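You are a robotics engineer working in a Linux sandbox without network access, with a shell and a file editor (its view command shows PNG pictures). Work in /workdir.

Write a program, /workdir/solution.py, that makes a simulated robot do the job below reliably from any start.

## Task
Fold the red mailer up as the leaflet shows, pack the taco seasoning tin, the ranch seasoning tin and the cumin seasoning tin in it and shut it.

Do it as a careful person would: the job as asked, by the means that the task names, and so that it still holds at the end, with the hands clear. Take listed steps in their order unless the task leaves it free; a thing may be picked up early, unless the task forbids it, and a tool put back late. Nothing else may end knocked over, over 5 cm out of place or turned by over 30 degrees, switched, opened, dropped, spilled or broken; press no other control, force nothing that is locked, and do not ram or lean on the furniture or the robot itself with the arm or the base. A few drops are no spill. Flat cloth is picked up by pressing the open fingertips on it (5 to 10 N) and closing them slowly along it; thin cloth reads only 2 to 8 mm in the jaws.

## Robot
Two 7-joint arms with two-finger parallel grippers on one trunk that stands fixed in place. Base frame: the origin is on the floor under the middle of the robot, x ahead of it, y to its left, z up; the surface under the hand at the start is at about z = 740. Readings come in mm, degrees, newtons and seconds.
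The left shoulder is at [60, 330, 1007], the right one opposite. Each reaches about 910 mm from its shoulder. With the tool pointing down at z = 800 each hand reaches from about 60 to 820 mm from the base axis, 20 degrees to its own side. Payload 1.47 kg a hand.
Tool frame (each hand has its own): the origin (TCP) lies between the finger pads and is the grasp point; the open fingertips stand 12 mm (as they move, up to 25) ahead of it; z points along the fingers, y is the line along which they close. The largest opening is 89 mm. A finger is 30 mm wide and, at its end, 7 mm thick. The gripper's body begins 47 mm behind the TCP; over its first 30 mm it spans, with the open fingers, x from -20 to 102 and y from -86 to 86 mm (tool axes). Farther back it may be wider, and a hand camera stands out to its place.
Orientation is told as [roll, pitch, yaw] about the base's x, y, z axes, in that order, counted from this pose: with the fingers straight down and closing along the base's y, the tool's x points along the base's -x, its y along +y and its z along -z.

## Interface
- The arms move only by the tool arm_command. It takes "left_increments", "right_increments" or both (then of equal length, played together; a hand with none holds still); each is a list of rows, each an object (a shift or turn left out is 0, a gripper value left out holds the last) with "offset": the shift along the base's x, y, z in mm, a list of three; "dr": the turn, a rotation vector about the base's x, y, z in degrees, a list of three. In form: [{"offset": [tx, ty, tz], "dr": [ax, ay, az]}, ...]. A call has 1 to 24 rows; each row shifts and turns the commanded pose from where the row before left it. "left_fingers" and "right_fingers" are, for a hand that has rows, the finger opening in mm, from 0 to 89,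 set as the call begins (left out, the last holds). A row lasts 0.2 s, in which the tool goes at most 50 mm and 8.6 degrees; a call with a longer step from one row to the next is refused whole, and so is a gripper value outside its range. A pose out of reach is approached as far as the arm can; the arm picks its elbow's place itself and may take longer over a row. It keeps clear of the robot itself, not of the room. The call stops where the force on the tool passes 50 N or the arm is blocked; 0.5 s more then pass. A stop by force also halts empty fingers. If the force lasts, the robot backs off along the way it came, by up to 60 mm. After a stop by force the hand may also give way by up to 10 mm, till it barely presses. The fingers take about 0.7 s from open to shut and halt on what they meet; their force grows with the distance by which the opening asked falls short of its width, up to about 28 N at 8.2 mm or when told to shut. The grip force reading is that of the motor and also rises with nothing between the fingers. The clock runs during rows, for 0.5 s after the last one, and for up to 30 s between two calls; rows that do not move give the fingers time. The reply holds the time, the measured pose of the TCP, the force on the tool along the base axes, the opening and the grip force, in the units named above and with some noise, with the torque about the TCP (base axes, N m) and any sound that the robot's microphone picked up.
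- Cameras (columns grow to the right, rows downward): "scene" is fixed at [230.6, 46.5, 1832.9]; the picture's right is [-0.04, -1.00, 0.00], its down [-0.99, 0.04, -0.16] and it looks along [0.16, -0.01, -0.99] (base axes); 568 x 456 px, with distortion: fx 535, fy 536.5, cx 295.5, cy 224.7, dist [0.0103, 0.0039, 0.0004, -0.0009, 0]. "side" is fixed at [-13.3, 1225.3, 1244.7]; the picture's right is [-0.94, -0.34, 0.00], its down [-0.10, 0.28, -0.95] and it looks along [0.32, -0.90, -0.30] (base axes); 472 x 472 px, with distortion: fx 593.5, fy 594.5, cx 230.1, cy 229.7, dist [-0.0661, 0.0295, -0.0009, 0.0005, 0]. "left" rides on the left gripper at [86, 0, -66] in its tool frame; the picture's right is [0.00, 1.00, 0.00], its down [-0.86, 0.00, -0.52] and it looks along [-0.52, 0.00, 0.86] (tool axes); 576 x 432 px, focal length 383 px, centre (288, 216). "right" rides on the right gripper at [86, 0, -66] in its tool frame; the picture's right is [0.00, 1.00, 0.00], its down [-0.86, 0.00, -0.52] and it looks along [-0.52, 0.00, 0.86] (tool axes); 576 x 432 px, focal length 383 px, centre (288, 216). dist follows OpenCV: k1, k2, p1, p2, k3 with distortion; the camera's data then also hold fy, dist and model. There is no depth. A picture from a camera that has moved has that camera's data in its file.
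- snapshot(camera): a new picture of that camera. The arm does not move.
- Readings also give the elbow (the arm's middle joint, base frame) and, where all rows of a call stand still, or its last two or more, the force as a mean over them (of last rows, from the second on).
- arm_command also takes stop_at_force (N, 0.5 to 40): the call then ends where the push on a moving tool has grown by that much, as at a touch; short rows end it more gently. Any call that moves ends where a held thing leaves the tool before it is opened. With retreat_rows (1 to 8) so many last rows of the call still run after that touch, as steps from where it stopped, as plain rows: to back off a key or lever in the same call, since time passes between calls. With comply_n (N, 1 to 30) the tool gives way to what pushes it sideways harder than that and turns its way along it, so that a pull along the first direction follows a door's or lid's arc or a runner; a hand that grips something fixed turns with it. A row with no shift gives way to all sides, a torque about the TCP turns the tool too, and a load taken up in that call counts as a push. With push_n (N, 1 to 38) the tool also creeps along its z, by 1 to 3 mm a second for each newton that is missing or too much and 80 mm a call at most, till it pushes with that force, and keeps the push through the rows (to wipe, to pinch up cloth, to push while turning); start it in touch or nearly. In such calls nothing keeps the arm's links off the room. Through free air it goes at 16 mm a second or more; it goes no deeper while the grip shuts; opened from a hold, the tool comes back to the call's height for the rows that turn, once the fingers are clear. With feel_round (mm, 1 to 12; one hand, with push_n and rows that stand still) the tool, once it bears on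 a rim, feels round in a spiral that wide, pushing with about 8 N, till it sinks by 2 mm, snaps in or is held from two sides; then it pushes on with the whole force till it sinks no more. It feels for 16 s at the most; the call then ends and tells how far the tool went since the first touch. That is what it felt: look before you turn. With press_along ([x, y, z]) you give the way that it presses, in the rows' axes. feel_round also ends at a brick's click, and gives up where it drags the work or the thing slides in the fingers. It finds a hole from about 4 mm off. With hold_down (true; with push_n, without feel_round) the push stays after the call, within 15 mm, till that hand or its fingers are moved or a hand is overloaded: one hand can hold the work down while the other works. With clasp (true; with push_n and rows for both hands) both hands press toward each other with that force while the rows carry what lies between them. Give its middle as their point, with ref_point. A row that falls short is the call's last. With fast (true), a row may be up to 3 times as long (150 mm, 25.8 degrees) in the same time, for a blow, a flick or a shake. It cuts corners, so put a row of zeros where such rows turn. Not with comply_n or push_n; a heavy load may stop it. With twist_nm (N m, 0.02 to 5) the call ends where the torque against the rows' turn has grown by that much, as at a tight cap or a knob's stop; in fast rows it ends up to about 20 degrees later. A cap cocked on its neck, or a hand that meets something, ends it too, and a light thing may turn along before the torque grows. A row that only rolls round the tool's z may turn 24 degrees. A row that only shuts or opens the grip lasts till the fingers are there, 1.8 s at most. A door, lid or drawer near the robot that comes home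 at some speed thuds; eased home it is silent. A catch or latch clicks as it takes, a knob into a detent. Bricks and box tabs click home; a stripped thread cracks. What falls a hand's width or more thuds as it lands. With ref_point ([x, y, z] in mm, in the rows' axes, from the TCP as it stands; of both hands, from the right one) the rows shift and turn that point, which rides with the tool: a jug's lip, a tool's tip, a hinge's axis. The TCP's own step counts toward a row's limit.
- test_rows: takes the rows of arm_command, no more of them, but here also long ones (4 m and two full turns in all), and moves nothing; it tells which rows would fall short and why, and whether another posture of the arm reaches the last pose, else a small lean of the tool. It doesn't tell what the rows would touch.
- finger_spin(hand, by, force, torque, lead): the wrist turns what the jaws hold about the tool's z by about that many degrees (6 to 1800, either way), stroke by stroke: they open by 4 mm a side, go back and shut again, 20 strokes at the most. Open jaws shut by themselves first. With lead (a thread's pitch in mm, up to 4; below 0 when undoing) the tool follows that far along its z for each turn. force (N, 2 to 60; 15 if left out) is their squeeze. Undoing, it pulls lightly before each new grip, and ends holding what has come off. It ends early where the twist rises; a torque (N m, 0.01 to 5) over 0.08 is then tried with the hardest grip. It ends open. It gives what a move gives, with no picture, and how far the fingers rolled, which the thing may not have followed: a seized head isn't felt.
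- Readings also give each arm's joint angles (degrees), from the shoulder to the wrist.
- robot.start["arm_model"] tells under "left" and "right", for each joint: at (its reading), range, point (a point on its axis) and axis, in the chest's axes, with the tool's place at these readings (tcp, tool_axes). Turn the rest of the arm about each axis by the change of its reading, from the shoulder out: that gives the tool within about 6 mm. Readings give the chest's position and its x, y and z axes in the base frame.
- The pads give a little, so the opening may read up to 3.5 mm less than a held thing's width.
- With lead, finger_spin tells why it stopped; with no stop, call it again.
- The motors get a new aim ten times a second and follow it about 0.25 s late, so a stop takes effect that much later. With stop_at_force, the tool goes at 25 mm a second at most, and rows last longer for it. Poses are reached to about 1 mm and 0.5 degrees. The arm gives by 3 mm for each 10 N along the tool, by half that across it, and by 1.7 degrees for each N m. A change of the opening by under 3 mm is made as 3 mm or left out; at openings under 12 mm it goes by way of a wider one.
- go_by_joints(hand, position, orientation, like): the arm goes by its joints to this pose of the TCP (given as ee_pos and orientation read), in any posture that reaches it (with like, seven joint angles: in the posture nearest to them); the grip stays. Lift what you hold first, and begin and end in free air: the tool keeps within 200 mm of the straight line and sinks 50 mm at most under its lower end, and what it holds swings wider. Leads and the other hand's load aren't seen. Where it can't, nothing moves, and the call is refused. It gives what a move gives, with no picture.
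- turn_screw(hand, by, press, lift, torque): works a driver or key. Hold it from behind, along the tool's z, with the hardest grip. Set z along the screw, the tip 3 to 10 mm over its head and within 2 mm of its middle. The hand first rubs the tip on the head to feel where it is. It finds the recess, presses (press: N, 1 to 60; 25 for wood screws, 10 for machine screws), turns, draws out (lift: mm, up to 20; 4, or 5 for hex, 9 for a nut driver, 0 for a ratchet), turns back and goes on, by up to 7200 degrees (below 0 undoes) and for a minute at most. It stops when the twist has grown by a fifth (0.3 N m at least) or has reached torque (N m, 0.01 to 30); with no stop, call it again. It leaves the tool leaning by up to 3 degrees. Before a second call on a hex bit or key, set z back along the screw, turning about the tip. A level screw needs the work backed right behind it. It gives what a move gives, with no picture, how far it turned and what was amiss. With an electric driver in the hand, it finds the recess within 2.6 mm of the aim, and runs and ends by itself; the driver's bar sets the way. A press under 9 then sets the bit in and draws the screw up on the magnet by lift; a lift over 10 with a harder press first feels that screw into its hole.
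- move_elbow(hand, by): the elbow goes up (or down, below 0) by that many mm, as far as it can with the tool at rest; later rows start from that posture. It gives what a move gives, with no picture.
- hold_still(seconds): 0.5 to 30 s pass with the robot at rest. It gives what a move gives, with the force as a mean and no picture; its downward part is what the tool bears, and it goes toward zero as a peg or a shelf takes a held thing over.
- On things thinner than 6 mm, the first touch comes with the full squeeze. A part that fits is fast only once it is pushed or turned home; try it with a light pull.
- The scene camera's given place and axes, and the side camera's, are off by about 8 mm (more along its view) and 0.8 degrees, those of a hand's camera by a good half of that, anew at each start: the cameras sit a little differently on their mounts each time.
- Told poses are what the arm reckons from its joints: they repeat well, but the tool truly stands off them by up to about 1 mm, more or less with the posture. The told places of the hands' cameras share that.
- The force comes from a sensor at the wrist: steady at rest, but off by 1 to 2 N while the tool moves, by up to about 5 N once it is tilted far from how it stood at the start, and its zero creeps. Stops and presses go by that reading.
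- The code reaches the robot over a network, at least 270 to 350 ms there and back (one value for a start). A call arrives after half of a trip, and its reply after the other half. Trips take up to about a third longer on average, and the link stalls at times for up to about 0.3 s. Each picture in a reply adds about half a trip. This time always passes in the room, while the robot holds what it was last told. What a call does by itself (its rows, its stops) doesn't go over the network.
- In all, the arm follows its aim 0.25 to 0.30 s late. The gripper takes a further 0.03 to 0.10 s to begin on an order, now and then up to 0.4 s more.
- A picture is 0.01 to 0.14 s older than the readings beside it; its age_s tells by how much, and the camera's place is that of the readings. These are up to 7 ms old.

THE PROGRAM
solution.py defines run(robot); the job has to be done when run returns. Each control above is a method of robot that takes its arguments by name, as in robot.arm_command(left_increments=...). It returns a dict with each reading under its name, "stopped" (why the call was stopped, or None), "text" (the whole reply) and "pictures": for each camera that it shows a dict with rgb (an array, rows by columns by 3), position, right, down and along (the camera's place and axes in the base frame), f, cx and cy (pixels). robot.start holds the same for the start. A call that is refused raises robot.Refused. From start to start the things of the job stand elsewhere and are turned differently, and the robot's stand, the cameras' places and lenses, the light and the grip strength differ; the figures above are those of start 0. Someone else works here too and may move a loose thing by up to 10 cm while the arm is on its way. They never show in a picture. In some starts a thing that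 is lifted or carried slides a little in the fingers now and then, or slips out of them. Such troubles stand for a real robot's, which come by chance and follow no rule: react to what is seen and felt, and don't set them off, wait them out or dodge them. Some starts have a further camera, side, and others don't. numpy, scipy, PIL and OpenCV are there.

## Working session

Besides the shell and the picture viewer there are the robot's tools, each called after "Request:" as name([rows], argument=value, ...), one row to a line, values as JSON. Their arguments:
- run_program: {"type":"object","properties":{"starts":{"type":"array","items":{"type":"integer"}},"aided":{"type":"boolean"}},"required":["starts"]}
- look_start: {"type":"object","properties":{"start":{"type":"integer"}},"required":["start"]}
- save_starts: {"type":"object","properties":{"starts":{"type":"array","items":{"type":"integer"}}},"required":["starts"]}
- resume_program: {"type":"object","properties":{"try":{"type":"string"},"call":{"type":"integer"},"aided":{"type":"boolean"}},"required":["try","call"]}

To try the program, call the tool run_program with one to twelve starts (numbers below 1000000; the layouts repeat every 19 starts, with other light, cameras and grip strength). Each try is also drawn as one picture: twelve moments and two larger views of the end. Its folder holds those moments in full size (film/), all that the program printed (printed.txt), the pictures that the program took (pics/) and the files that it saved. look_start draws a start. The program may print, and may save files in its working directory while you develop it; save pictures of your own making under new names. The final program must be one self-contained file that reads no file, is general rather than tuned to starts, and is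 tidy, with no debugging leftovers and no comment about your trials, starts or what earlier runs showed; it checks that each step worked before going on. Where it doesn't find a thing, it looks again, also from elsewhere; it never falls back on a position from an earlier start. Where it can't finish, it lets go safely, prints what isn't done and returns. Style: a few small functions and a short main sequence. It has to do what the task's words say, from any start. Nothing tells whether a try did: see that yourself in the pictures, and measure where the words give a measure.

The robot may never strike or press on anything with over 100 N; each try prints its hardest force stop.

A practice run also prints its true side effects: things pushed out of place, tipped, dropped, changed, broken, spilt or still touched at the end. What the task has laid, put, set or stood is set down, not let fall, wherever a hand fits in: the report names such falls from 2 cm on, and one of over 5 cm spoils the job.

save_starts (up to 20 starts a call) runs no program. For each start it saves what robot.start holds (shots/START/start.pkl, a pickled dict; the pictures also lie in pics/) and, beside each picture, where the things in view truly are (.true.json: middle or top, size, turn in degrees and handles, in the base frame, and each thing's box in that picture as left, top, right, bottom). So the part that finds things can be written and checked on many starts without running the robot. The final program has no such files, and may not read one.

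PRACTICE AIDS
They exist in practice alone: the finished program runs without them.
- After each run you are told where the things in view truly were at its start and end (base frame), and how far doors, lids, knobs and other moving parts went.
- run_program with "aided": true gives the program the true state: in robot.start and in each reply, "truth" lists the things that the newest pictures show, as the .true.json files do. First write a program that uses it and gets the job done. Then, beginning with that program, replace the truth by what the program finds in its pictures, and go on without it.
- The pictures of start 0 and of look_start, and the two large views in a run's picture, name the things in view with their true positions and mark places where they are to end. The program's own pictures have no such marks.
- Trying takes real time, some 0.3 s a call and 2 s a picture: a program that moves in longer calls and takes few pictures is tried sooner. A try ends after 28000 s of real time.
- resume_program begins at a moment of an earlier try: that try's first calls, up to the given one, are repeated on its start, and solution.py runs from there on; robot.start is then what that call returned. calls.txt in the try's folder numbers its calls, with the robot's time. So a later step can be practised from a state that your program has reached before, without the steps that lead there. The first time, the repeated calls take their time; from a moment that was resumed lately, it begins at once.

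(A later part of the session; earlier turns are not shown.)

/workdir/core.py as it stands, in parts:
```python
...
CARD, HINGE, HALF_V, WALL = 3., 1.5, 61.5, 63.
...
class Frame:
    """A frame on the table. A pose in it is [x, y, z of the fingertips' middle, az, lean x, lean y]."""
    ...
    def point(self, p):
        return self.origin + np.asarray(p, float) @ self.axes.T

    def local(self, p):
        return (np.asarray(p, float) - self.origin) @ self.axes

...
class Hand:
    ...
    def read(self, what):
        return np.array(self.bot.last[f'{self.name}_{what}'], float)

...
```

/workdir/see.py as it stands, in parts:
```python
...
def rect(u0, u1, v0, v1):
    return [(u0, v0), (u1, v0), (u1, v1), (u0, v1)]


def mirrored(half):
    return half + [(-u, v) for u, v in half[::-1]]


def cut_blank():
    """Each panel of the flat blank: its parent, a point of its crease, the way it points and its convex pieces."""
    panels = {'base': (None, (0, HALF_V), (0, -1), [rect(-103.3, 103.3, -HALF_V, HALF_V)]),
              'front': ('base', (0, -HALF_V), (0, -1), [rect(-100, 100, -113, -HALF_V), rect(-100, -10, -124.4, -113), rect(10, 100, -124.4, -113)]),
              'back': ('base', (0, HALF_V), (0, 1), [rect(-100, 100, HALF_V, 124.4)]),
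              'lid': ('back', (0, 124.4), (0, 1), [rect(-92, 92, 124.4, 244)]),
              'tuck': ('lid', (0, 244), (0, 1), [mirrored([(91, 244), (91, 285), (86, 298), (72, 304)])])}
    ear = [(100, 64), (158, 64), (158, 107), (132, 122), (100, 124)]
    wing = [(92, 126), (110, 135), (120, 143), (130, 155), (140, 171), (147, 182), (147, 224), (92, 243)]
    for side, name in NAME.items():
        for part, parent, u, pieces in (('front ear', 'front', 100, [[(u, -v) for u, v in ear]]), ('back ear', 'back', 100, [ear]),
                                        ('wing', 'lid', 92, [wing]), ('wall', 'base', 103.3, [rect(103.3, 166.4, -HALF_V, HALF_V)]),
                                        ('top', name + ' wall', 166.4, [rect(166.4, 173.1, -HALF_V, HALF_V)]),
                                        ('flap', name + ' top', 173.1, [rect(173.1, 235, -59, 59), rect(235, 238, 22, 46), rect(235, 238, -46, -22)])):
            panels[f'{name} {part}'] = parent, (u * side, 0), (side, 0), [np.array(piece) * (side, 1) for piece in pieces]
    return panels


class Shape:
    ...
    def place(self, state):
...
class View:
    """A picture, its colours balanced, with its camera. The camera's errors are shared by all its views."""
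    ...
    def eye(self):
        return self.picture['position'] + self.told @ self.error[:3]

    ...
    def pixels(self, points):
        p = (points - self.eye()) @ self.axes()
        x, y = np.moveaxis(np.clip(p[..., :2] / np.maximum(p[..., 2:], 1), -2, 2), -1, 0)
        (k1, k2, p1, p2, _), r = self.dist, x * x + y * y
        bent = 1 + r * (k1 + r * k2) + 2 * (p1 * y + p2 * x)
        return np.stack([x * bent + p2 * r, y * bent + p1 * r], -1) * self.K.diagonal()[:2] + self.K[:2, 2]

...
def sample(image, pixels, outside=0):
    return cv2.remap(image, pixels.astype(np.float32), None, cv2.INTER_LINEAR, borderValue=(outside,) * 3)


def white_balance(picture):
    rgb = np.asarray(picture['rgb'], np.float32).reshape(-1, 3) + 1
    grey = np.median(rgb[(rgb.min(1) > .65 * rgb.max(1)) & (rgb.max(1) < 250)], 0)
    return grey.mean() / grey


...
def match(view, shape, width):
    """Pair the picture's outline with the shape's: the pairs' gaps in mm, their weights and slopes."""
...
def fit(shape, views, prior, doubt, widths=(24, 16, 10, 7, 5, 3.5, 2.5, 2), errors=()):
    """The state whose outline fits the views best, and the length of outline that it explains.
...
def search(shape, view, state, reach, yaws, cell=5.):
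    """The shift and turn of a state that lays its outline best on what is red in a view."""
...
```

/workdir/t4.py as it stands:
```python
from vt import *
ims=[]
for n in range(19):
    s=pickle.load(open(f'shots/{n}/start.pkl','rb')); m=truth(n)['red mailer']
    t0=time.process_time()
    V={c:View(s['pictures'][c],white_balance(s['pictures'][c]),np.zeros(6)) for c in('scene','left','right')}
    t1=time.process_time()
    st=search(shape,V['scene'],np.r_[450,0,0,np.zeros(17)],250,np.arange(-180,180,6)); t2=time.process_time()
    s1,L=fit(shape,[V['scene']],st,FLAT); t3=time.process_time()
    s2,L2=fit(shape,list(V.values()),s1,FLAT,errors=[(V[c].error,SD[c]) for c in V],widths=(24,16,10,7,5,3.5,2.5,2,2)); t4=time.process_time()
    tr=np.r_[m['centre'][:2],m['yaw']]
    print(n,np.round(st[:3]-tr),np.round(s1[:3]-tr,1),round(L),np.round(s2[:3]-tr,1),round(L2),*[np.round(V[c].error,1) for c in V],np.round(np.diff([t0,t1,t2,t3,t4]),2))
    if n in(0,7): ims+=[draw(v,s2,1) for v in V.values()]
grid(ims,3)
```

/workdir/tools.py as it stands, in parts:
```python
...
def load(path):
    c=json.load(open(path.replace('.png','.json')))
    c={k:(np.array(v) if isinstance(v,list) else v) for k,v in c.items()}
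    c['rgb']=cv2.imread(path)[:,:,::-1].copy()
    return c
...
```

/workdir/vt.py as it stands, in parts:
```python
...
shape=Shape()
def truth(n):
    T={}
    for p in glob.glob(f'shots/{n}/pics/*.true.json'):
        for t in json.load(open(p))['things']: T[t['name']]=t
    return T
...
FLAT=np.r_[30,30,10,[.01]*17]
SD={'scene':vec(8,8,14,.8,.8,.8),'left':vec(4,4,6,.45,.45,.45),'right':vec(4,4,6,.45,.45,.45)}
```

View /workdir/v/a.png

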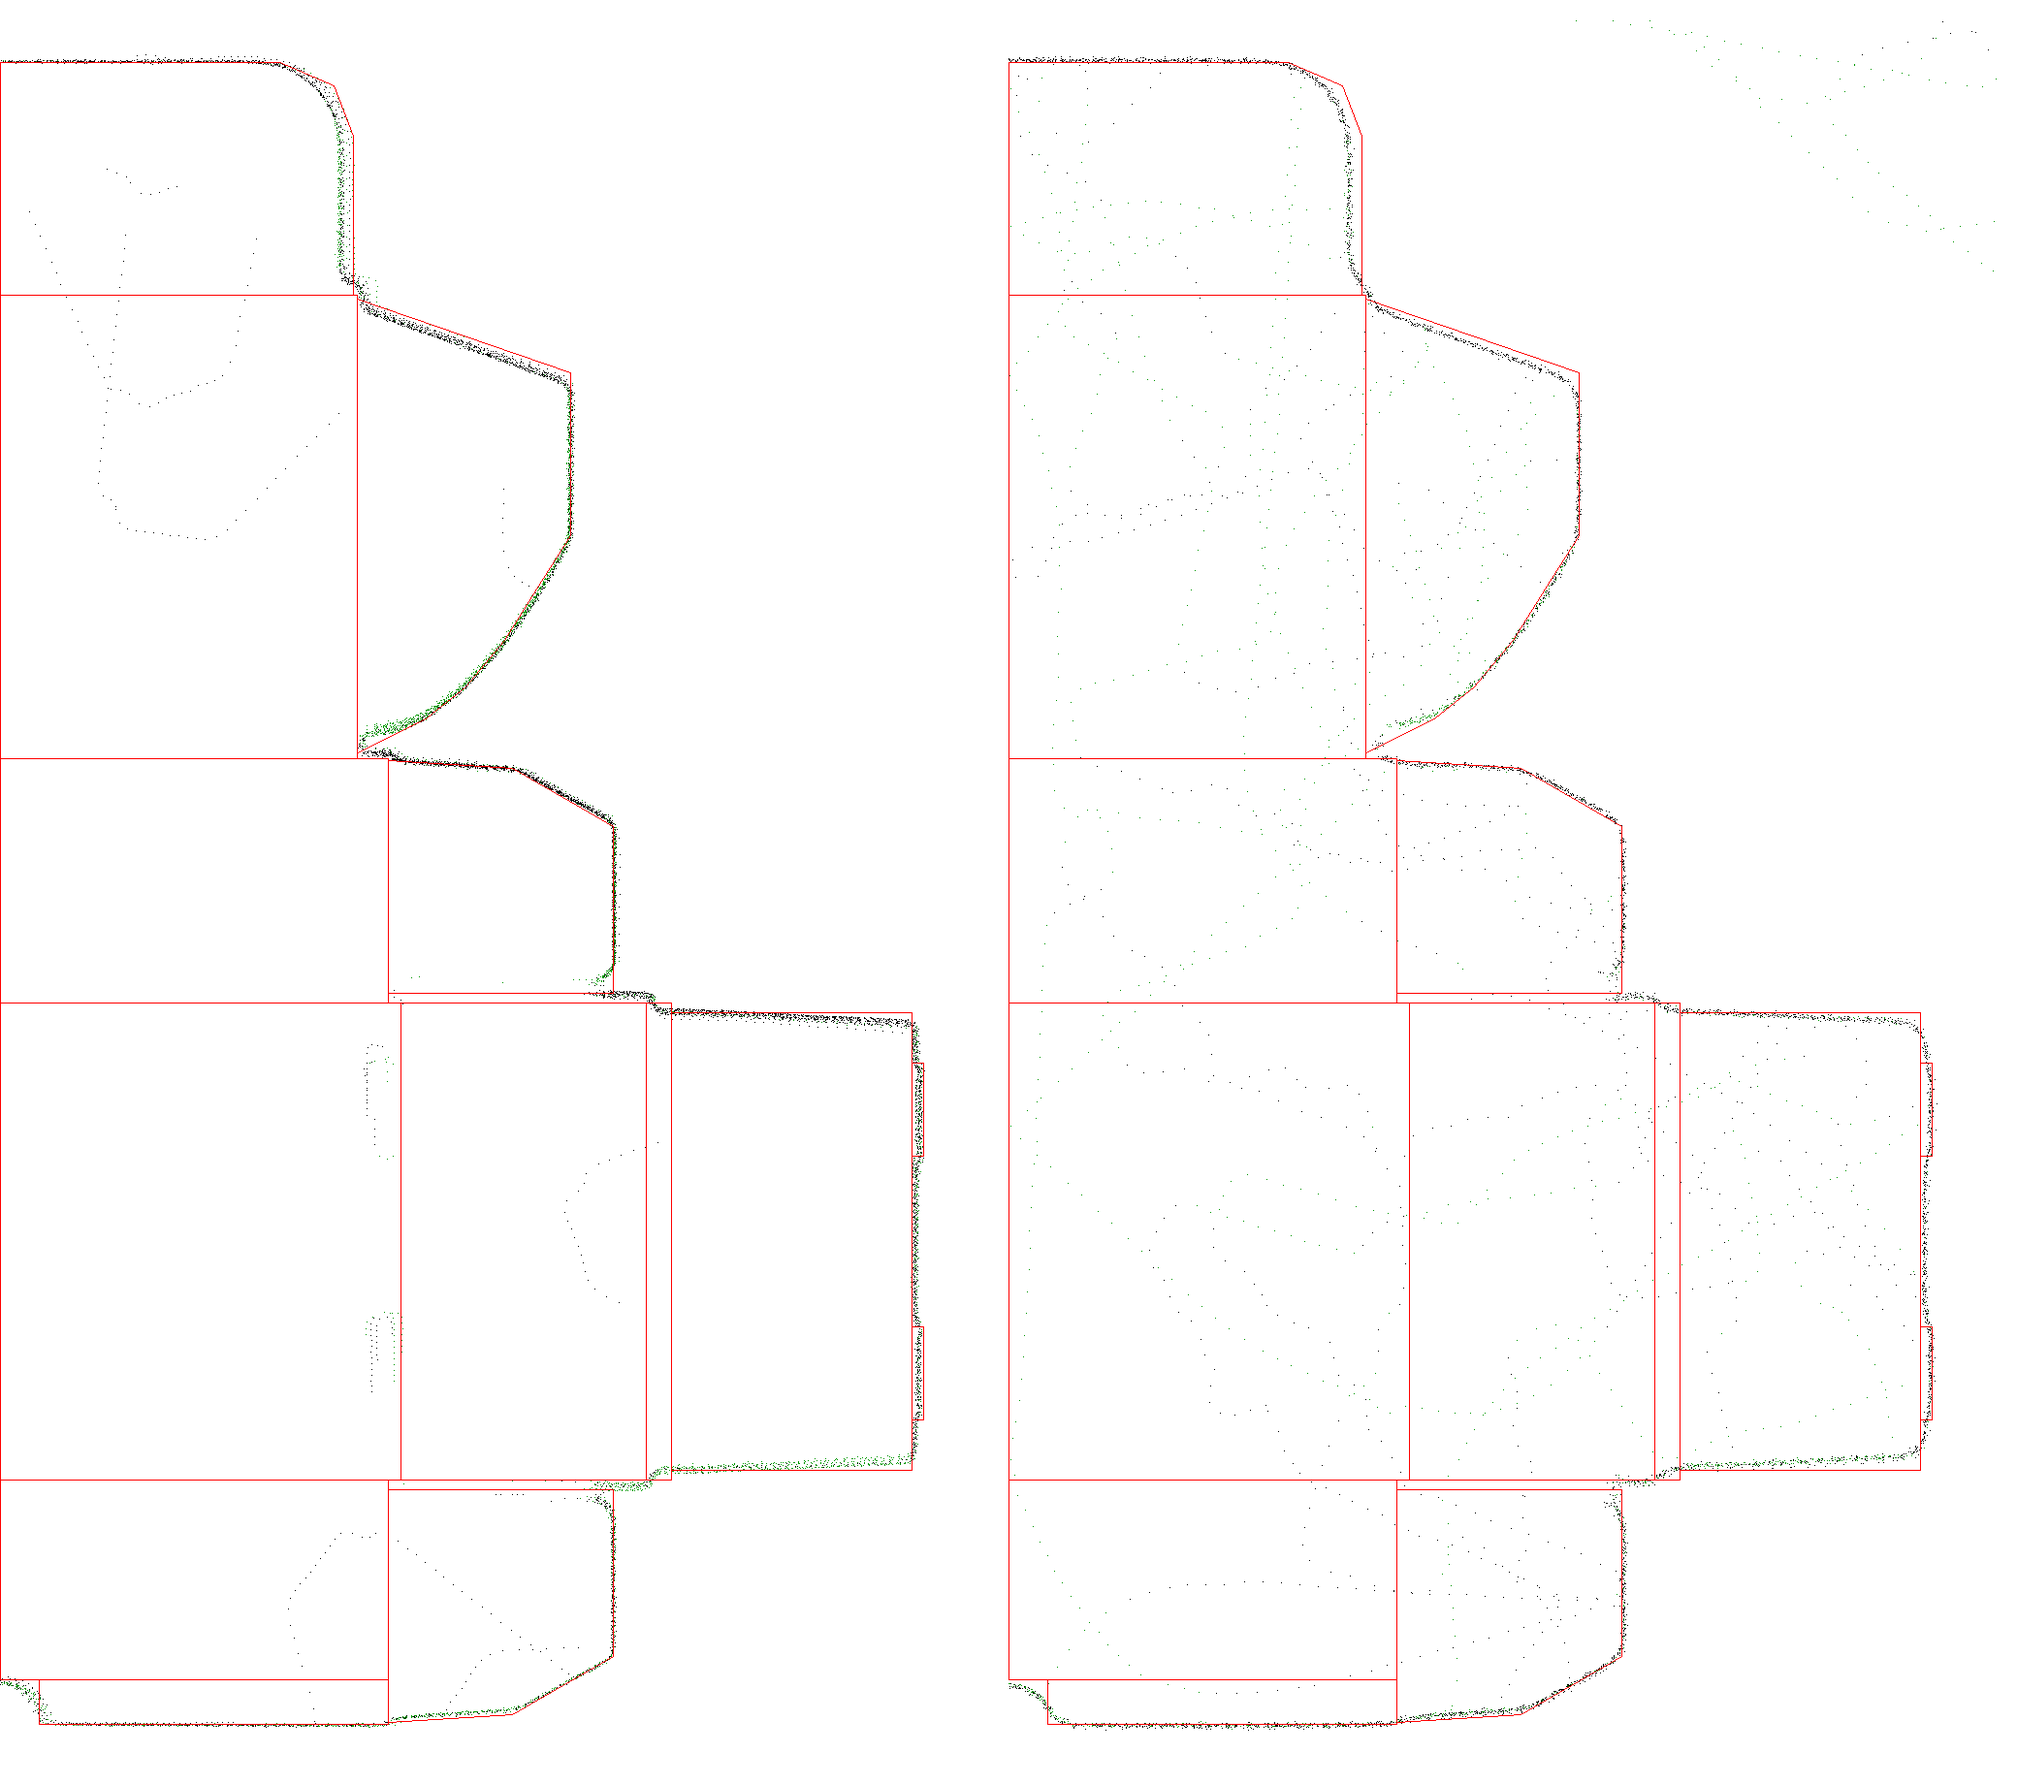

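```bash
cd /workdir && python3 - <<'E'
s=open('see.py').read()
s=s.replace("mirrored([(91, 244), (91, 285), (86, 298), (72, 304)])","mirrored([(88, 244), (88, 286), (85, 295), (79, 301), (69, 304.3)])")
s=s.replace("[(100, 64), (158, 64), (158, 107), (132, 122), (100, 124)]","[(100, 66.5), (158, 66.5), (158, 107.3), (132, 121.6), (100, 123.3)]")
s=s.replace("[(92, 126), (110, 135), (120, 143), (130, 155), (140, 171), (147, 182), (147, 224), (92, 243)]","[(92, 130), (106, 133.5), (119, 142.5), (131, 156.5), (147, 182), (147, 221.5), (92, 240.5)]")
s=s.replace("rect(103.3, 166.4, -HALF_V, HALF_V)","rect(103.3, 167.5, -63.5, 63.5)").replace("rect(166.4, 173.1, -HALF_V, HALF_V)","rect(166.4, 173.1, -59.5, 59.5)")
s=s.replace("[rect(173.1, 235, -59, 59), rect(235, 238, 22, 46), rect(235, 238, -46, -22)]","[[(173.1, -59), (236, -56), (236, 56), (173.1, 59)]]")
s=s.replace("rect(-92, 92, 124.4, 244)","rect(-93, 93, 124.4, 245)").replace("rect(-100, 100, HALF_V, 124.4)","rect(-100, 100, HALF_V, 125.5)")
s=s.replace("rect(-100, -10, -124.4, -113), rect(10, 100, -124.4, -113)","rect(-100, -11, -124.4, -113), rect(11, 100, -124.4, -113)")
open('see.py','w').write(s)
E
python3 - <<'E'
import os; os.chdir('/workdir')
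from vt import *
acc={}
for n in range(19):
    T=truth(n); m=T['red mailer']
    # refine the frame from opposite parts
    F=Frame(*m['centre'][:2],m['yaw'])
    for k,t in T.items():
        for f in('centre','pivot','handles'):
            if 'mailer ' in k and f in t:
                p=F.local(np.reshape(t[f],(-1,3))[0]); acc.setdefault((k[11:].replace('left ','').replace('right ',''),f),[]).append([abs(p[0]),p[1]])
for k,v in sorted(acc.items()): print(k,len(v),np.mean(v,0).round(2))
E
python3 t4.py; python3 t5.py
```

```text
('back ear', 'centre') 30 [127.44  91.55]
('back ear', 'handles') 30 [149.4   87.83]
('back ear', 'pivot') 30 [99.89 93.78]
('back wall', 'centre') 15 [ 0.5  93.19]
('back wall', 'pivot') 15 [ 0.54 61.46]
('front ear', 'centre') 23 [127.49 -91.78]
('front ear', 'handles') 23 [149.35 -87.8 ]
('front ear', 'pivot') 23 [ 99.86 -93.87]
('front wall', 'centre') 12 [  0.54 -93.01]
('front wall', 'pivot') 12 [  0.42 -61.63]
('inner wall', 'centre') 29 [2.0419e+02 1.2000e-01]
('inner wall', 'handles') 29 [2.2741e+02 1.1000e-01]
('inner wall', 'pivot') 29 [1.7306e+02 8.0000e-02]
('lid', 'centre') 8 [  1.01 184.39]
('lid', 'pivot') 8 [  0.62 124.43]
('lid wing', 'centre') 22 [115.63 185.33]
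('lid wing', 'handles') 22 [138.14 198.29]
('lid wing', 'pivot') 22 [ 92.12 182.74]
('outer wall', 'centre') 33 [ 1.3504e+02 -1.0000e-01]
('outer wall', 'pivot') 33 [ 1.0335e+02 -9.0000e-02]
('tuck flap', 'centre') 6 [  0.98 272.41]
('tuck flap', 'handles') 6 [  1.   292.16]
('tuck flap', 'pivot') 6 [  0.83 244.04]
('wall top', 'centre') 31 [1.6983e+02 2.0000e-02]
('wall top', 'pivot') 31 [1.6638e+02 3.0000e-02]
0 [ 2. -6.  3.] [ 5.8 -6.4  0.3] 959 [ 0.3 -0.5  0. ] 2744 [-2.9 15.2 -9.1  0.5 -0.1  0.2] [ 0.4  4.  -3.8 -0.5  0.2 -0.4] [-1.3 -0.7  8.4 -0.3 -0.3  0. ] [0.13 0.18 0.05 0.16]
1 [-4. 19.  2.] [-1.6 18.5  0.1] 1178 [-2.1 -3.  -0.6] 3011 [ 2.1  8.1 -2.7 -0.1  1.   0.5] [ 3.   0.3 -5.3  0.   0.4 -0.3] [-1.3  1.7  5.  -0.4 -0.1  0.3] [0.19 0.17 0.05 0.16]
2 [-2. 17. -3.] [-1.4 12.1 -1. ] 1384 [ 0.6 -3.  -0.6] 4337 [-3.7 -2.3 -7.8 -0.2 -0.5 -0.4] [ 0.3  0.8 -2.7 -0.1 -0.4  0. ] [ 0.9 -0.3  3.2 -0.4 -0.4 -0.5] [0.21 0.18 0.04 0.16]
3 [ 0. -3. -1.] [-0.2 -3.8  0.6] 1576 [-0.1 -3.8  0.2] 3258 [ 0.2  2.9 -2.8  0.2  0.   0.4] [-1.1 -1.1 -3.7 -0.1  0.4 -0.1] [ 1.   0.8  8.3 -0.2 -0.3  0.3] [0.21 0.18 0.05 0.09]
4 [-6.  7.  0.] [-4.6  3.7  0.8] 445 [5.3 1.4 0.2] 3498 [  6.9   1.5 -18.7   0.8  -0.2   0.5] [ 2.9  2.9 -3.9 -0.2  0.4  0.1] [-1.2  0.2 -4.3 -0.6  0.4  0.1] [0.11 0.17 0.05 0.17]
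5 [ 2. -4.  0.] [ 3.2 -7.8  0.2] 573 [ 1.6  0.1 -0.2] 2961 [ -3.    4.6 -16.6   0.2  -0.   -0.1] [ 1.2  0.4 -4.5 -0.7  0.1 -0. ] [-1.8  2.6  0.  -0.6 -0.4 -0. ] [0.21 0.18 0.04 0.09]
6 [ 9.  1. -2.] [ 6.7 -0.6 -0.2] 637 [ 2.3 -0.  -0.1] 3115 [ -8.9  -1.1 -15.9  -0.1   0.5  -0. ] [ 3.4  0.9  5.6  0.3  0.3 -0.4] [-5.7 -0.3 -8.6  0.   0.   0.3] [0.11 0.18 0.05 0.08]
7 [ 3. 13.  1.] [-0.8 14.8  1.3] 624 [1.6 0.1 0.2] 2141 [ -1.   -3.9 -13.    0.3   0.7   0.7] [ 3.9 -1.5 -0.1 -0.6 -0.1 -0.3] [-3.4  0.7  0.2 -0.4 -0.4 -0.2] [0.11 0.17 0.05 0.08]
8 [ 2. 12.  1.] [7.1 5.6 1.5] 596 [2.5 0.5 0.6] 3224 [  0.7   1.3 -21.   -0.2   0.2   0.3] [ 1.   2.4 -6.6 -0.2 -0.   0.1] [-0.3  1.5 -5.4 -0.3  0.1 -0.3] [0.11 0.18 0.05 0.16]
9 [ 4. -6.  4.] [ 3.8 -5.1  1.5] 436 [5.3 2.5 0.9] 3630 [ -2.    4.  -22.4   0.6   0.    0.2] [ 2.9  4.1 -4.8 -0.6  0.5  0.2] [-2.6  0.2 -5.2 -0.3 -0.1 -0.3] [0.21 0.17 0.05 0.16]
10 [7. 2. 0.] [ 8.5 -4.8  0.3] 684 [ 2.4 -1.9  0.1] 3046 [  5.    4.3 -23.5   0.1   0.   -0.2] [ 1.6 -1.7  6.8 -0.2  0.2 -0.4] [-0.8  1.7  0.9 -0.5 -0.3  0.4] [0.21 0.18 0.05 0.08]
11 [-8. 18.  1.] [-9.6 18.2 -0.3] 1369 [-3.  -3.1 -0.2] 2438 [ 4.4  2.  -0.6  0.9  0.4 -0.1] [0. 0. 0. 0. 0. 0.] [ 0.9  2.  -3.3 -0.1 -0.5 -0.3] [0.11 0.18 0.05 0.08]
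12 [-11.  -7.  -1.] [-6.8 -5.9  0.7] 1251 [ 0.7 -2.1  0.6] 2899 [  0.1  -0.8 -11.3  -0.   -0.5   0.2] [ 6.9  0.3 -4.9 -0.3 -0.7 -0.3] [-6.8  3.  -8.  -0.1 -0.1 -0.3] [0.11 0.17 0.05 0.08]
13 [-15.   8.   1.] [-10.2   9.3   0.1] 945 [-1.  -2.8  0.2] 2857 [ -2.2   1.7 -12.9  -0.2   0.9  -0.3] [ 3.2  2.4 -1.  -0.5  0.1  0.1] [-2.6 -0.1 -4.8 -0.4 -0.4 -0.4] [0.11 0.18 0.05 0.17]
14 [  5. -15.  -2.] [  3.7 -15.9   0.7] 1535 [2.2 0.1 0.2] 3237 [ 0.   8.2 -1.5  0.1 -0.7  0.7] [-0.7 -2.7 -1.7  0.2  0.1 -0.4] [-0.4  4.3  3.6 -0.2 -0.3  0.5] [0.21 0.18 0.05 0.08]
15 [-4.  1.  1.] [-3.9 -3.5 -0.3] 935 [-1.6 -0.9 -0.3] 2679 [ 4.9 -2.1 -0.3  0.1 -0.2 -0.1] [ 1.   3.5 -4.3 -0.2  0.1 -0.4] [-0.8 -1.9 -7.8 -0.5 -0.1  0.2] [0.11 0.18 0.05 0.17]
16 [1. 9. 0.] [ 5.6  1.8 -0.7] 458 [-0.5  1.1 -0. ] 2276 [  0.3   3.5 -22.7   0.1  -0.1  -0.6] [ 0.6  3.1 -9.8 -0.3  0.4 -0.1] [ 0.8  1.7 -4.6 -0.1 -0.3  0.3] [0.21 0.17 0.05 0.09]
17 [18. -3. -1.] [14.8 -1.4  0.7] 935 [ 0.5 -2.4  0.5] 2719 [  0.4  11.6 -10.1   0.7   0.5   0.1] [-0.3 -1.4  0.1 -0.3 -0.6  0.2] [-2.6  2.2 -5.3 -0.2  0.2 -0.3] [0.11 0.17 0.05 0.08]
18 [1. 2. 1.] [1.8 2.7 0.1] 662 [-3.5  0.  -0.3] 2366 [  9.2   4.9 -16.1   0.2  -0.2   0.4] [ 4.3  2.6  3.  -0.1  0.4 -0.2] [-2.7  1.1 -6.6 -0.1 -0.7 -0.1] [0.11 0.17 0.05 0.09]
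```

View /workdir/v/a.png

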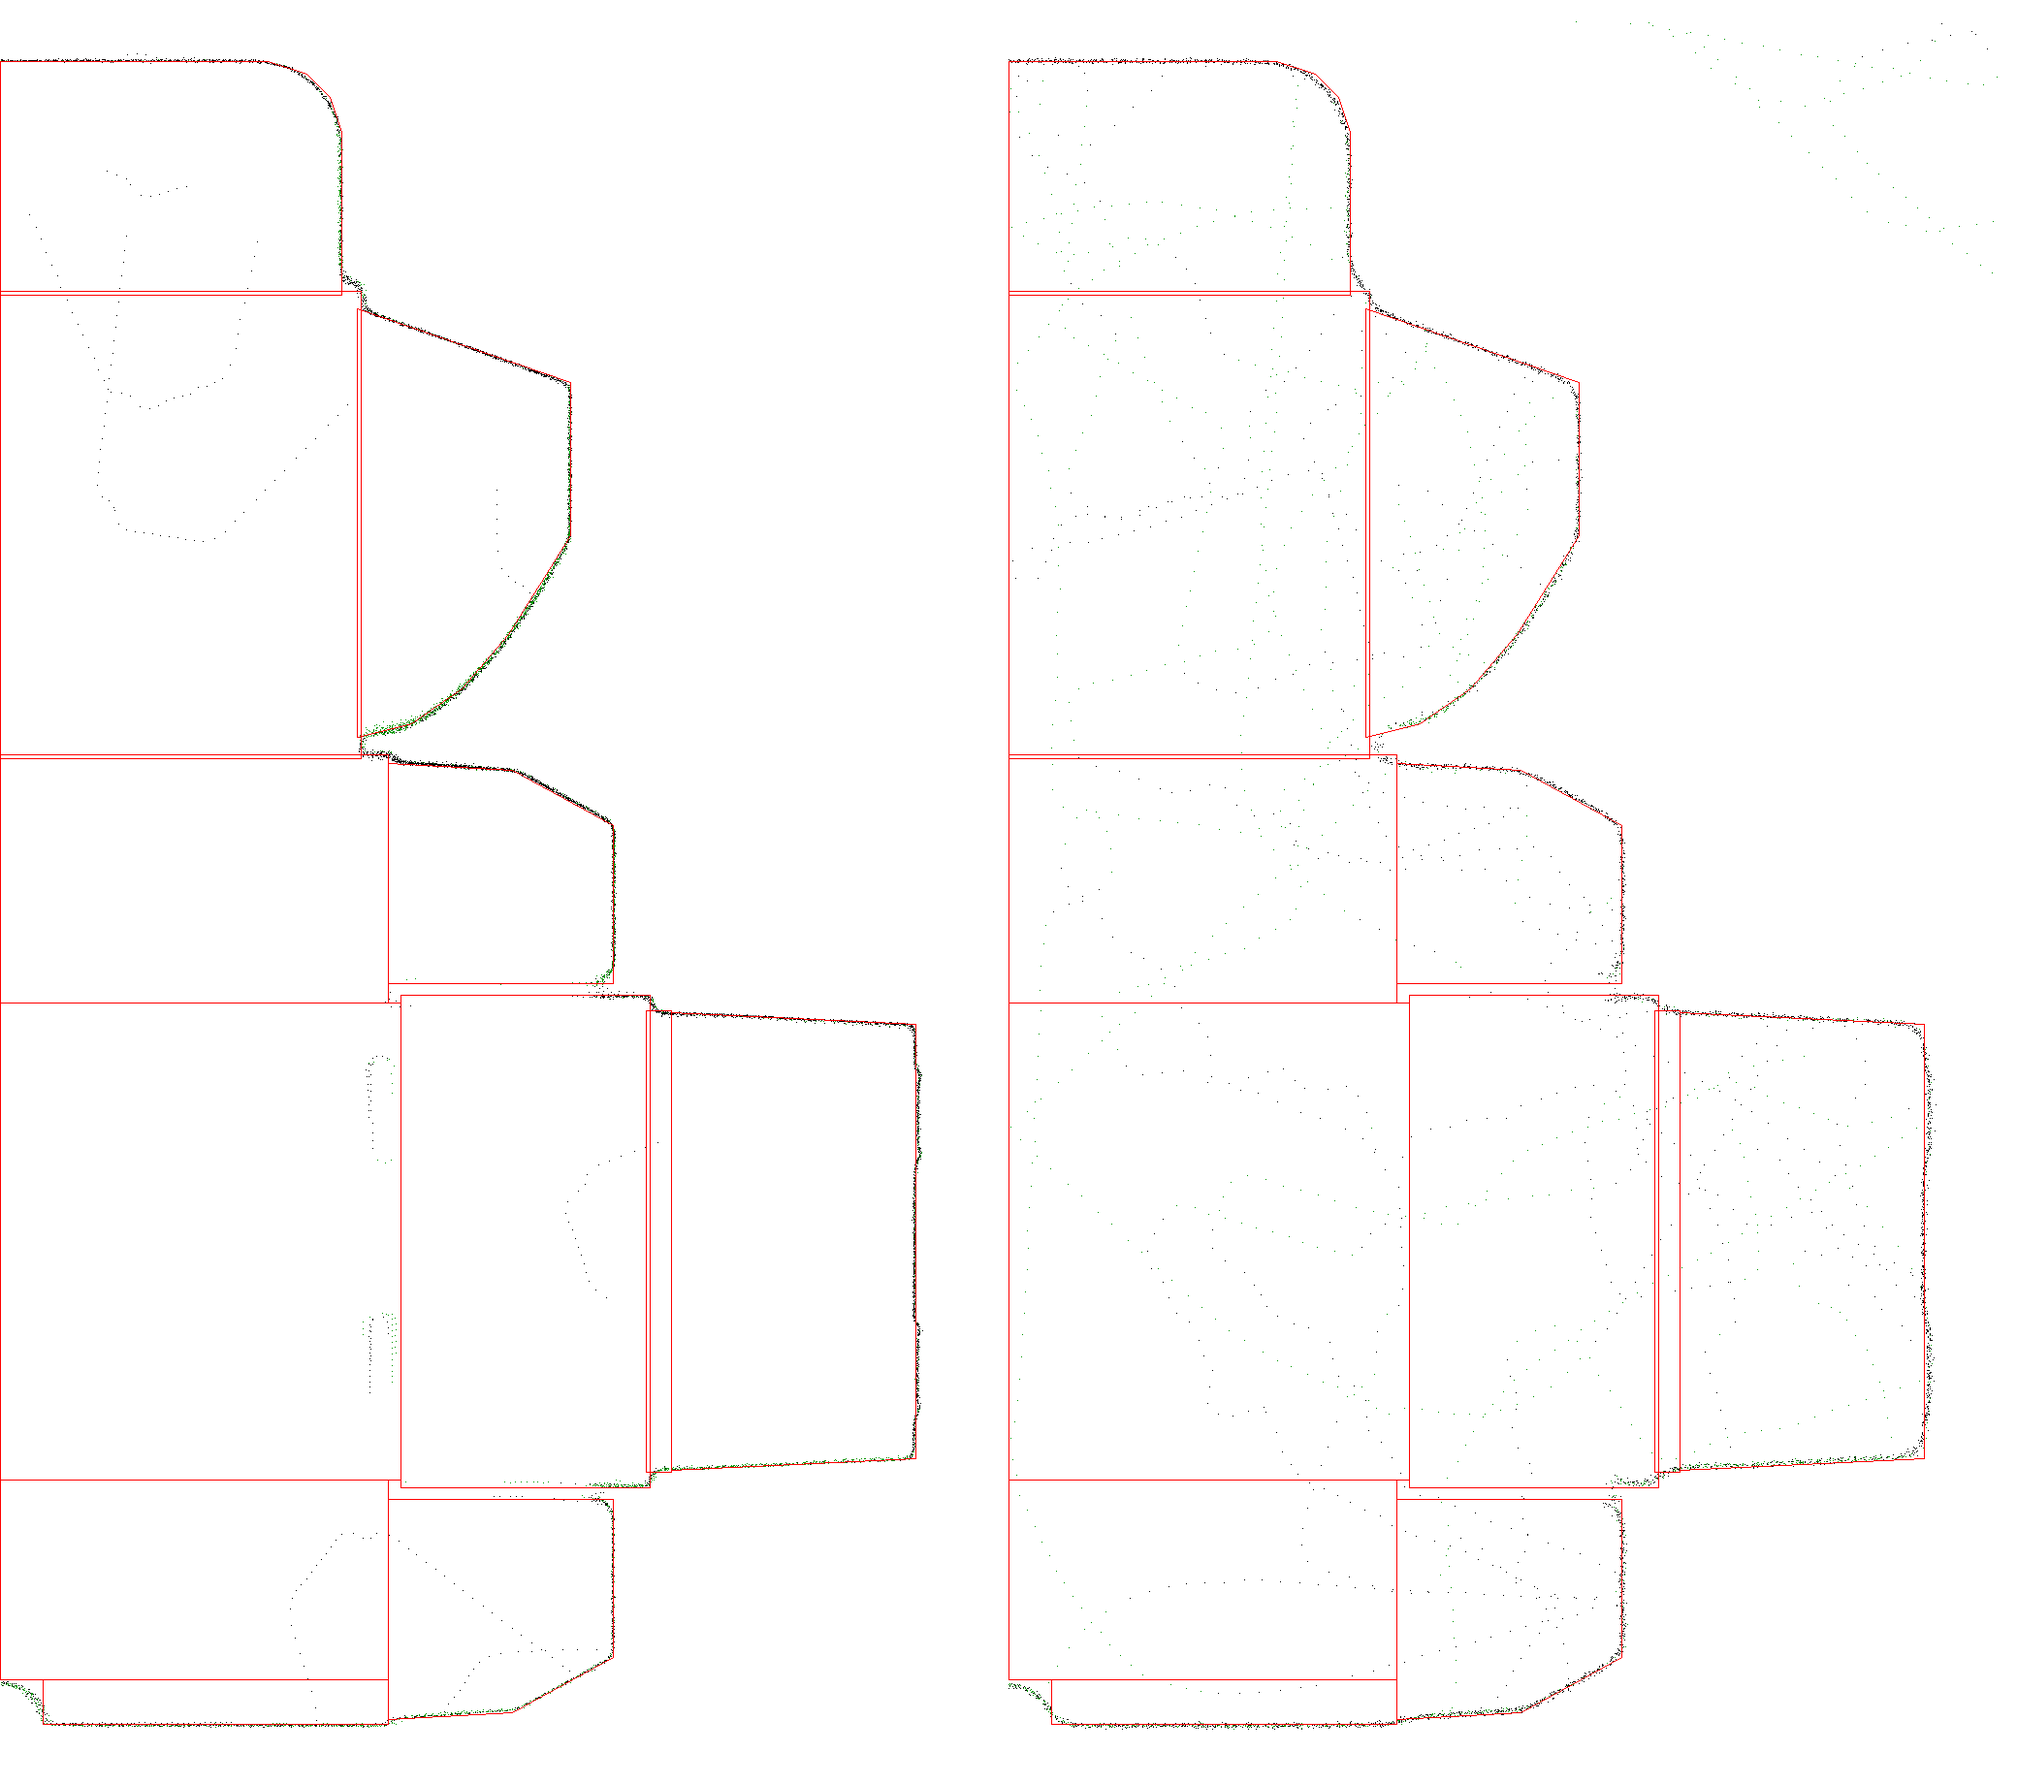

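```bash
cd /workdir && cat > t6.py <<'E'
from vt import *
S=3; u=np.arange(-250,250,1/S); v=np.arange(-135,315,1/S)
acc=np.zeros((len(u),len(v),3)); W=np.zeros((len(u),len(v)))
er={'scene':[],'left':[],'right':[]}
for n in range(19):
    s=pickle.load(open(f'shots/{n}/start.pkl','rb'))
    V={c:View(s['pictures'][c],white_balance(s['pictures'][c]),np.zeros(6)) for c in('scene','left','right')}
    st=search(shape,V['scene'],np.r_[450,0,0,np.zeros(17)],250,np.arange(-180,180,6))
    s1,L=fit(shape,[V['scene']],st,FLAT)
    s2,L2=fit(shape,list(V.values()),s1,FLAT,errors=[(V[c].error,SD[c]) for c in V],widths=(24,16,10,7,5,3.5,2.5,2,2))
    F=Frame(*s2[:3]); shape.place(s2)
    for c,w in V.items():
        gaps,le,tr,sl,cam=match(w,shape,3)
        if le.sum()>700:
            pix=le/np.maximum(le,1e-9)*np.linalg.norm(shape.origin-w.eye())/w.K[0,0]
            J=np.c_[cam,pix]; x=np.linalg.solve((J.T*le)@J+np.diag([1e-2]*3+[1]*3+[0]),(J.T*le)@gaps); er[c].append([x[6],w.error[2]+x[2]])
        if c=='scene': continue
        P=F.point(np.stack(np.broadcast_arrays(u[:,None],v,3.),-1))
        px=w.pixels(P); im=sample(w.rgb,px); ok=sample(np.ones(w.red.shape,np.float32),px)>.999
        d=np.linalg.norm(P-w.eye(),axis=2); wt=ok*(400/d)**6*(im.sum(2)>100)*(le.sum()>700)
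        acc+=im*wt[...,None]; W+=wt
for c in er: print(c,np.mean(er[c],0).round(2),np.std(er[c],0).round(2))
im=(acc/np.maximum(W,1e-9)[...,None]); 
R=im[...,0]; hp=R-cv2.GaussianBlur(R,(0,0),12)
def dips(p,ax,cs):
    for c in cs:
        m=np.abs(ax-c)<5; w=np.maximum(-(p[m]-np.median(p[np.abs(ax-c)<9])),0)**2; print(c,round((ax[m]*w).sum()/w.sum(),2),end=' | ')
    print()
dips(hp[np.abs(u)<80].mean(0),v,[-61.5,61.5,124.4,244])
dips(hp[:,np.abs(v)<15].mean(1),u,[-169.7,-103.3,103.3,169.7])
dips(hp[:,np.abs(v-93)<20].mean(1),u,[-100,100]); dips(hp[:,np.abs(v-185)<40].mean(1),u,[-92,92])
cv2.imwrite('v/a.png',np.clip(im.transpose(1,0,2)[::-1,:,::-1]*1.3,0,255).astype(np.uint8))
for k in('right wing','right back ear','tuck','right flap'):
    m=cv2.moments(np.float32(shape.panels[k][3][0])); print(k,m['m10']/m['m00'],m['m01']/m['m00'])
E
python3 t6.py
```

```text
scene [ -0.04 -11.23] [0.07 8.04]
left [-0.15 -2.51] [0.23 4.81]
right [ 0.25 -1.4 ] [0.3  5.36]
-61.5 -61.97 | 61.5 62.17 | 124.4 125.54 | 244 246.48 | 
-169.7 -168.74 | -103.3 -103.94 | 103.3 103.78 | 169.7 169.67 | 
-100 -100.88 | 100 100.36 | 
-92 -91.58 | 92 92.93 | 
right wing 115.55909738196955 188.2164165479972
right back ear 127.59121089073615 92.90724957827464
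tuck 0.0 273.68108457759143
right flap 204.27652481742527 0.0
```

View /workdir/v/a.png

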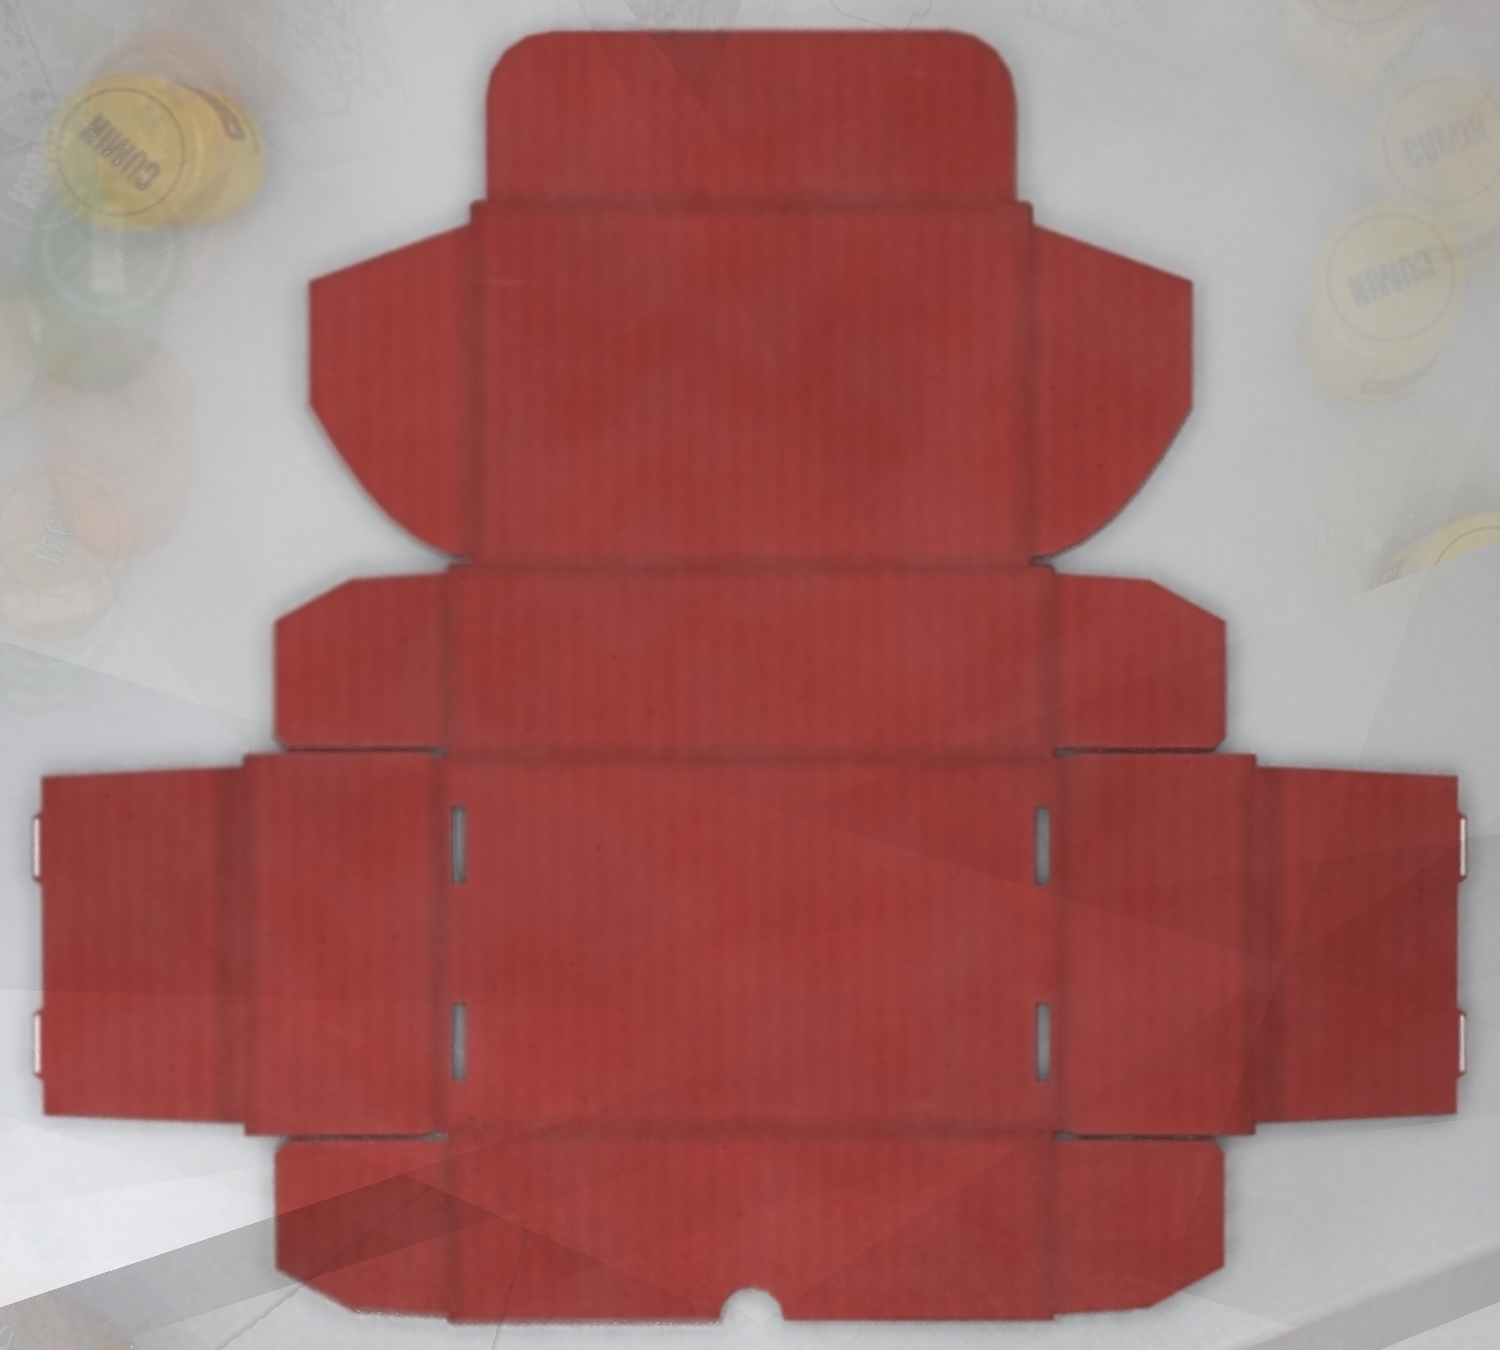

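```bash
cd /workdir && python3 - <<'E'
s=open('see.py').read()
s=s.replace("[(88, 244), (88, 286), (85, 295), (79, 301), (69, 304.3)]","[(87.3, 244), (87.3, 283), (84, 292.3), (78, 298.2), (68, 301.6)]")
s=s.replace("[(100, 66.5), (158, 66.5), (158, 107.3), (132, 121.6), (100, 123.3)]","[(100, 64.5), (154, 64.5), (157.2, 68), (157.2, 106.6), (131.8, 120.6), (100, 122.5)]")
s=s.replace("[(92, 130), (106, 133.5), (119, 142.5), (131, 156.5), (147, 182), (147, 221.5), (92, 240.5)]","[(92, 128), (105.5, 132.3), (118.4, 141.2), (130.6, 155), (146.2, 179.5), (146.2, 219.6), (92, 238.4)]")
s=s.replace("rect(103.3, 167.5, -63.5, 63.5)","rect(103.3, 167.3, -62.8, 62.8)").replace("rect(166.4, 173.1, -59.5, 59.5)","rect(166.4, 173.1, -58.7, 58.7)")
s=s.replace("[[(173.1, -59), (236, -56), (236, 56), (173.1, 59)]]","[[(173.1, -58.5), (234.7, -55.5), (234.7, 55.5), (173.1, 58.5)]]")
s=s.replace("rect(-100, 100, HALF_V, 125.5)","rect(-100, 100, HALF_V, 124.8)")
s=s.replace("-124.4, -113), rect(11, 100, -124.4, -113)","-124, -113), rect(11, 100, -124, -113)")
open('see.py','w').write(s)
E
python3 t6.py; python3 t4.py | cut -c1-150
```

```text
scene [-0.11 -3.22] [0.07 8.05]
left [-0.28  0.24] [0.21 4.63]
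right [0.06 0.88] [0.27 5.08]
-61.5 -61.76 | 61.5 61.52 | 124.4 124.46 | 244 244.53 | 
-169.7 -169.33 | -103.3 -103.54 | 103.3 103.32 | 169.7 169.49 | 
-100 -100.5 | 100 99.89 | 
-92 -91.17 | 92 92.53 | 
right wing 115.25558346881893 186.48320019355816
right back ear 127.20011265885272 91.52226284342744
tuck 1.968864692625686e-15 272.3066813289573
right flap 203.6298261274371 0.0
0 [ 7. -6.  3.] [ 5.7 -6.1  0.3] 1353 [-0.5  1.   0. ] 2814 [-1.6 10.4 -2.8  0.2 -0.2  0.3] [ 0.   2.4 -1.4 -0.4  0.1 -0.3] [-0.7 -1.4  9.5 -0.1 -0.1 
1 [ 1. 19.  2.] [-1.2 19.4 -0.1] 1009 [-3.2 -2.3 -0.6] 3048 [ 4.4  5.4  4.3 -0.3  0.8  0.6] [ 3.  -1.3 -2.3  0.1  0.2 -0.3] [-1.1  1.1  6.4 -0.1  0.1 
2 [-2. 12. -3.] [-0.8 11.9 -1. ] 1641 [-0.8 -2.2 -0.6] 4410 [-3.9 -1.4 -0.2 -0.1 -0.5 -0.3] [-0.1  0.4 -1.3  0.1 -0.4  0.1] [ 1.3 -1.   5.1 -0.3 -0.3 
3 [ 0. -3. -1.] [ 0.3 -4.1  0.6] 1534 [-0.9 -2.5  0.2] 3295 [ 2.  -0.7  3.6 -0.1 -0.1  0.4] [-1.2 -1.8 -2.4 -0.   0.4 -0. ] [ 1.8 -0.4 10.5 -0.1 -0.1 
4 [-6.  7.  0.] [-4.4  5.   0.8] 639 [4.2 0.3 0.3] 3565 [  2.4  -0.  -11.7   0.6   0.1   0.4] [ 2.3  1.3 -0.7 -0.1  0.1 -0. ] [-1.6 -0.1 -3.2 -0.4  0.
5 [ 2. -4.  0.] [ 3.  -6.2  0. ] 759 [ 0.2  1.1 -0.2] 2989 [-1.2  2.7 -9.6  0.1 -0.2 -0.1] [ 1.2 -0.5 -2.1 -0.5  0.   0. ] [-1.4  1.6  1.8 -0.4 -0.2  
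6 [ 9.  1. -2.] [ 5.5 -0.4  0. ] 992 [ 2.6  0.6 -0. ] 3185 [-4.5 -1.1 -9.6 -0.1  0.2  0. ] [ 3.1  0.5  9.2  0.2  0.3 -0.4] [-4.2 -1.8 -5.3 -0.1  0.1  
7 [ 3. 13.  1.] [ 0.7 14.6  1.1] 772 [0.9 0.2 0.2] 2198 [ 2.8 -1.5 -5.7  0.4  0.5  0.7] [ 2.8 -1.3  0.4 -0.4 -0.1 -0.3] [-1.9  0.7  2.8 -0.3 -0.4 -0.1
8 [ 2. 12.  1.] [6.1 6.4 1.3] 748 [1.3 0.3 0.6] 3251 [  1.2  -0.6 -14.3  -0.4   0.2   0.4] [ 1.1  1.  -3.4 -0.1 -0.3  0.1] [-0.6  0.9 -3.7 -0.1  0.1 -
9 [ 4. -6.  4.] [ 4.6 -3.7  1.5] 587 [3.5 1.6 0.9] 3678 [ -1.2   0.3 -16.8   0.2  -0.    0.2] [ 2.6  2.6 -2.5 -0.5  0.2  0.1] [-2.8 -0.3 -4.  -0.1 -0.
10 [7. 2. 0.] [ 8.5 -3.2  0.1] 845 [ 1.5 -1.   0.1] 3083 [  5.9   2.  -15.2  -0.1  -0.1  -0.2] [ 1.6 -2.8  9.2 -0.2  0.1 -0.4] [-0.5  1.   2.9 -0.3 -0
11 [-8. 18.  1.] [-9.  18.3 -0.3] 1404 [-4.9 -2.7 -0.2] 2451 [ 1.  -0.5  7.1  0.7  0.6 -0.1] [0. 0. 0. 0. 0. 0.] [ 0.7  0.3 -1.6  0.  -0.3 -0.2] [0.1 
12 [-11.  -7.  -1.] [-6.8 -5.4  0.8] 1613 [ 0.1 -0.7  0.5] 2926 [-0.9  0.5 -3.5 -0.  -0.4  0.2] [ 5.1 -0.2 -1.9 -0.3 -0.6 -0.3] [-5.4  2.  -5.8 -0.  -
13 [-10.   8.   1.] [-10.8   9.3   0. ] 1294 [-1.3 -1.9  0.2] 2930 [ 0.1  3.7 -4.9 -0.1  0.7 -0.3] [ 3.6  1.4  1.4 -0.4  0.   0.1] [-2.5 -0.8 -2.5 -0.
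14 [  5. -10.  -2.] [  4.3 -15.6   0.7] 1226 [1.3 0.5 0.2] 3266 [-3.4  5.8  5.  -0.2 -0.5  0.6] [-1.3 -4.3  0.3  0.3  0.  -0.4] [-0.3  3.8  5.6 -0.  -
15 [-4.  1.  1.] [-4.1 -2.5 -0.5] 786 [-2.1 -0.3 -0.3] 2725 [ 4.9 -2.1  6.9  0.  -0.3  0. ] [ 0.7  2.2 -1.4 -0.2 -0.1 -0.4] [-0.7 -2.  -5.4 -0.3  0.  
16 [1. 9. 0.] [ 5.   2.7 -0.6] 595 [-0.5  0.6 -0.1] 2329 [  1.6   3.2 -15.3   0.   -0.2  -0.5] [ 0.6  2.5 -7.1 -0.2  0.1 -0.1] [ 0.8  0.6 -2.7 -0.  -0
17 [18. -3. -1.] [15.1 -1.6  0.7] 1335 [ 0.  -1.5  0.6] 2784 [ 2.   6.2 -2.   0.4  0.5  0.1] [-0.8 -1.1  0.9 -0.1 -0.5  0.1] [-0.9  1.8 -2.2 -0.2  0.2
18 [1. 2. 1.] [1.2 3.7 0. ] 1079 [-2.9 -0.1 -0.2] 2394 [ 3.8  3.6 -8.9  0.1  0.1  0.2] [ 3.1  1.1  3.6 -0.1  0.3 -0.1] [-2.5  0.7 -4.2 -0.  -0.6 -0.2]
```

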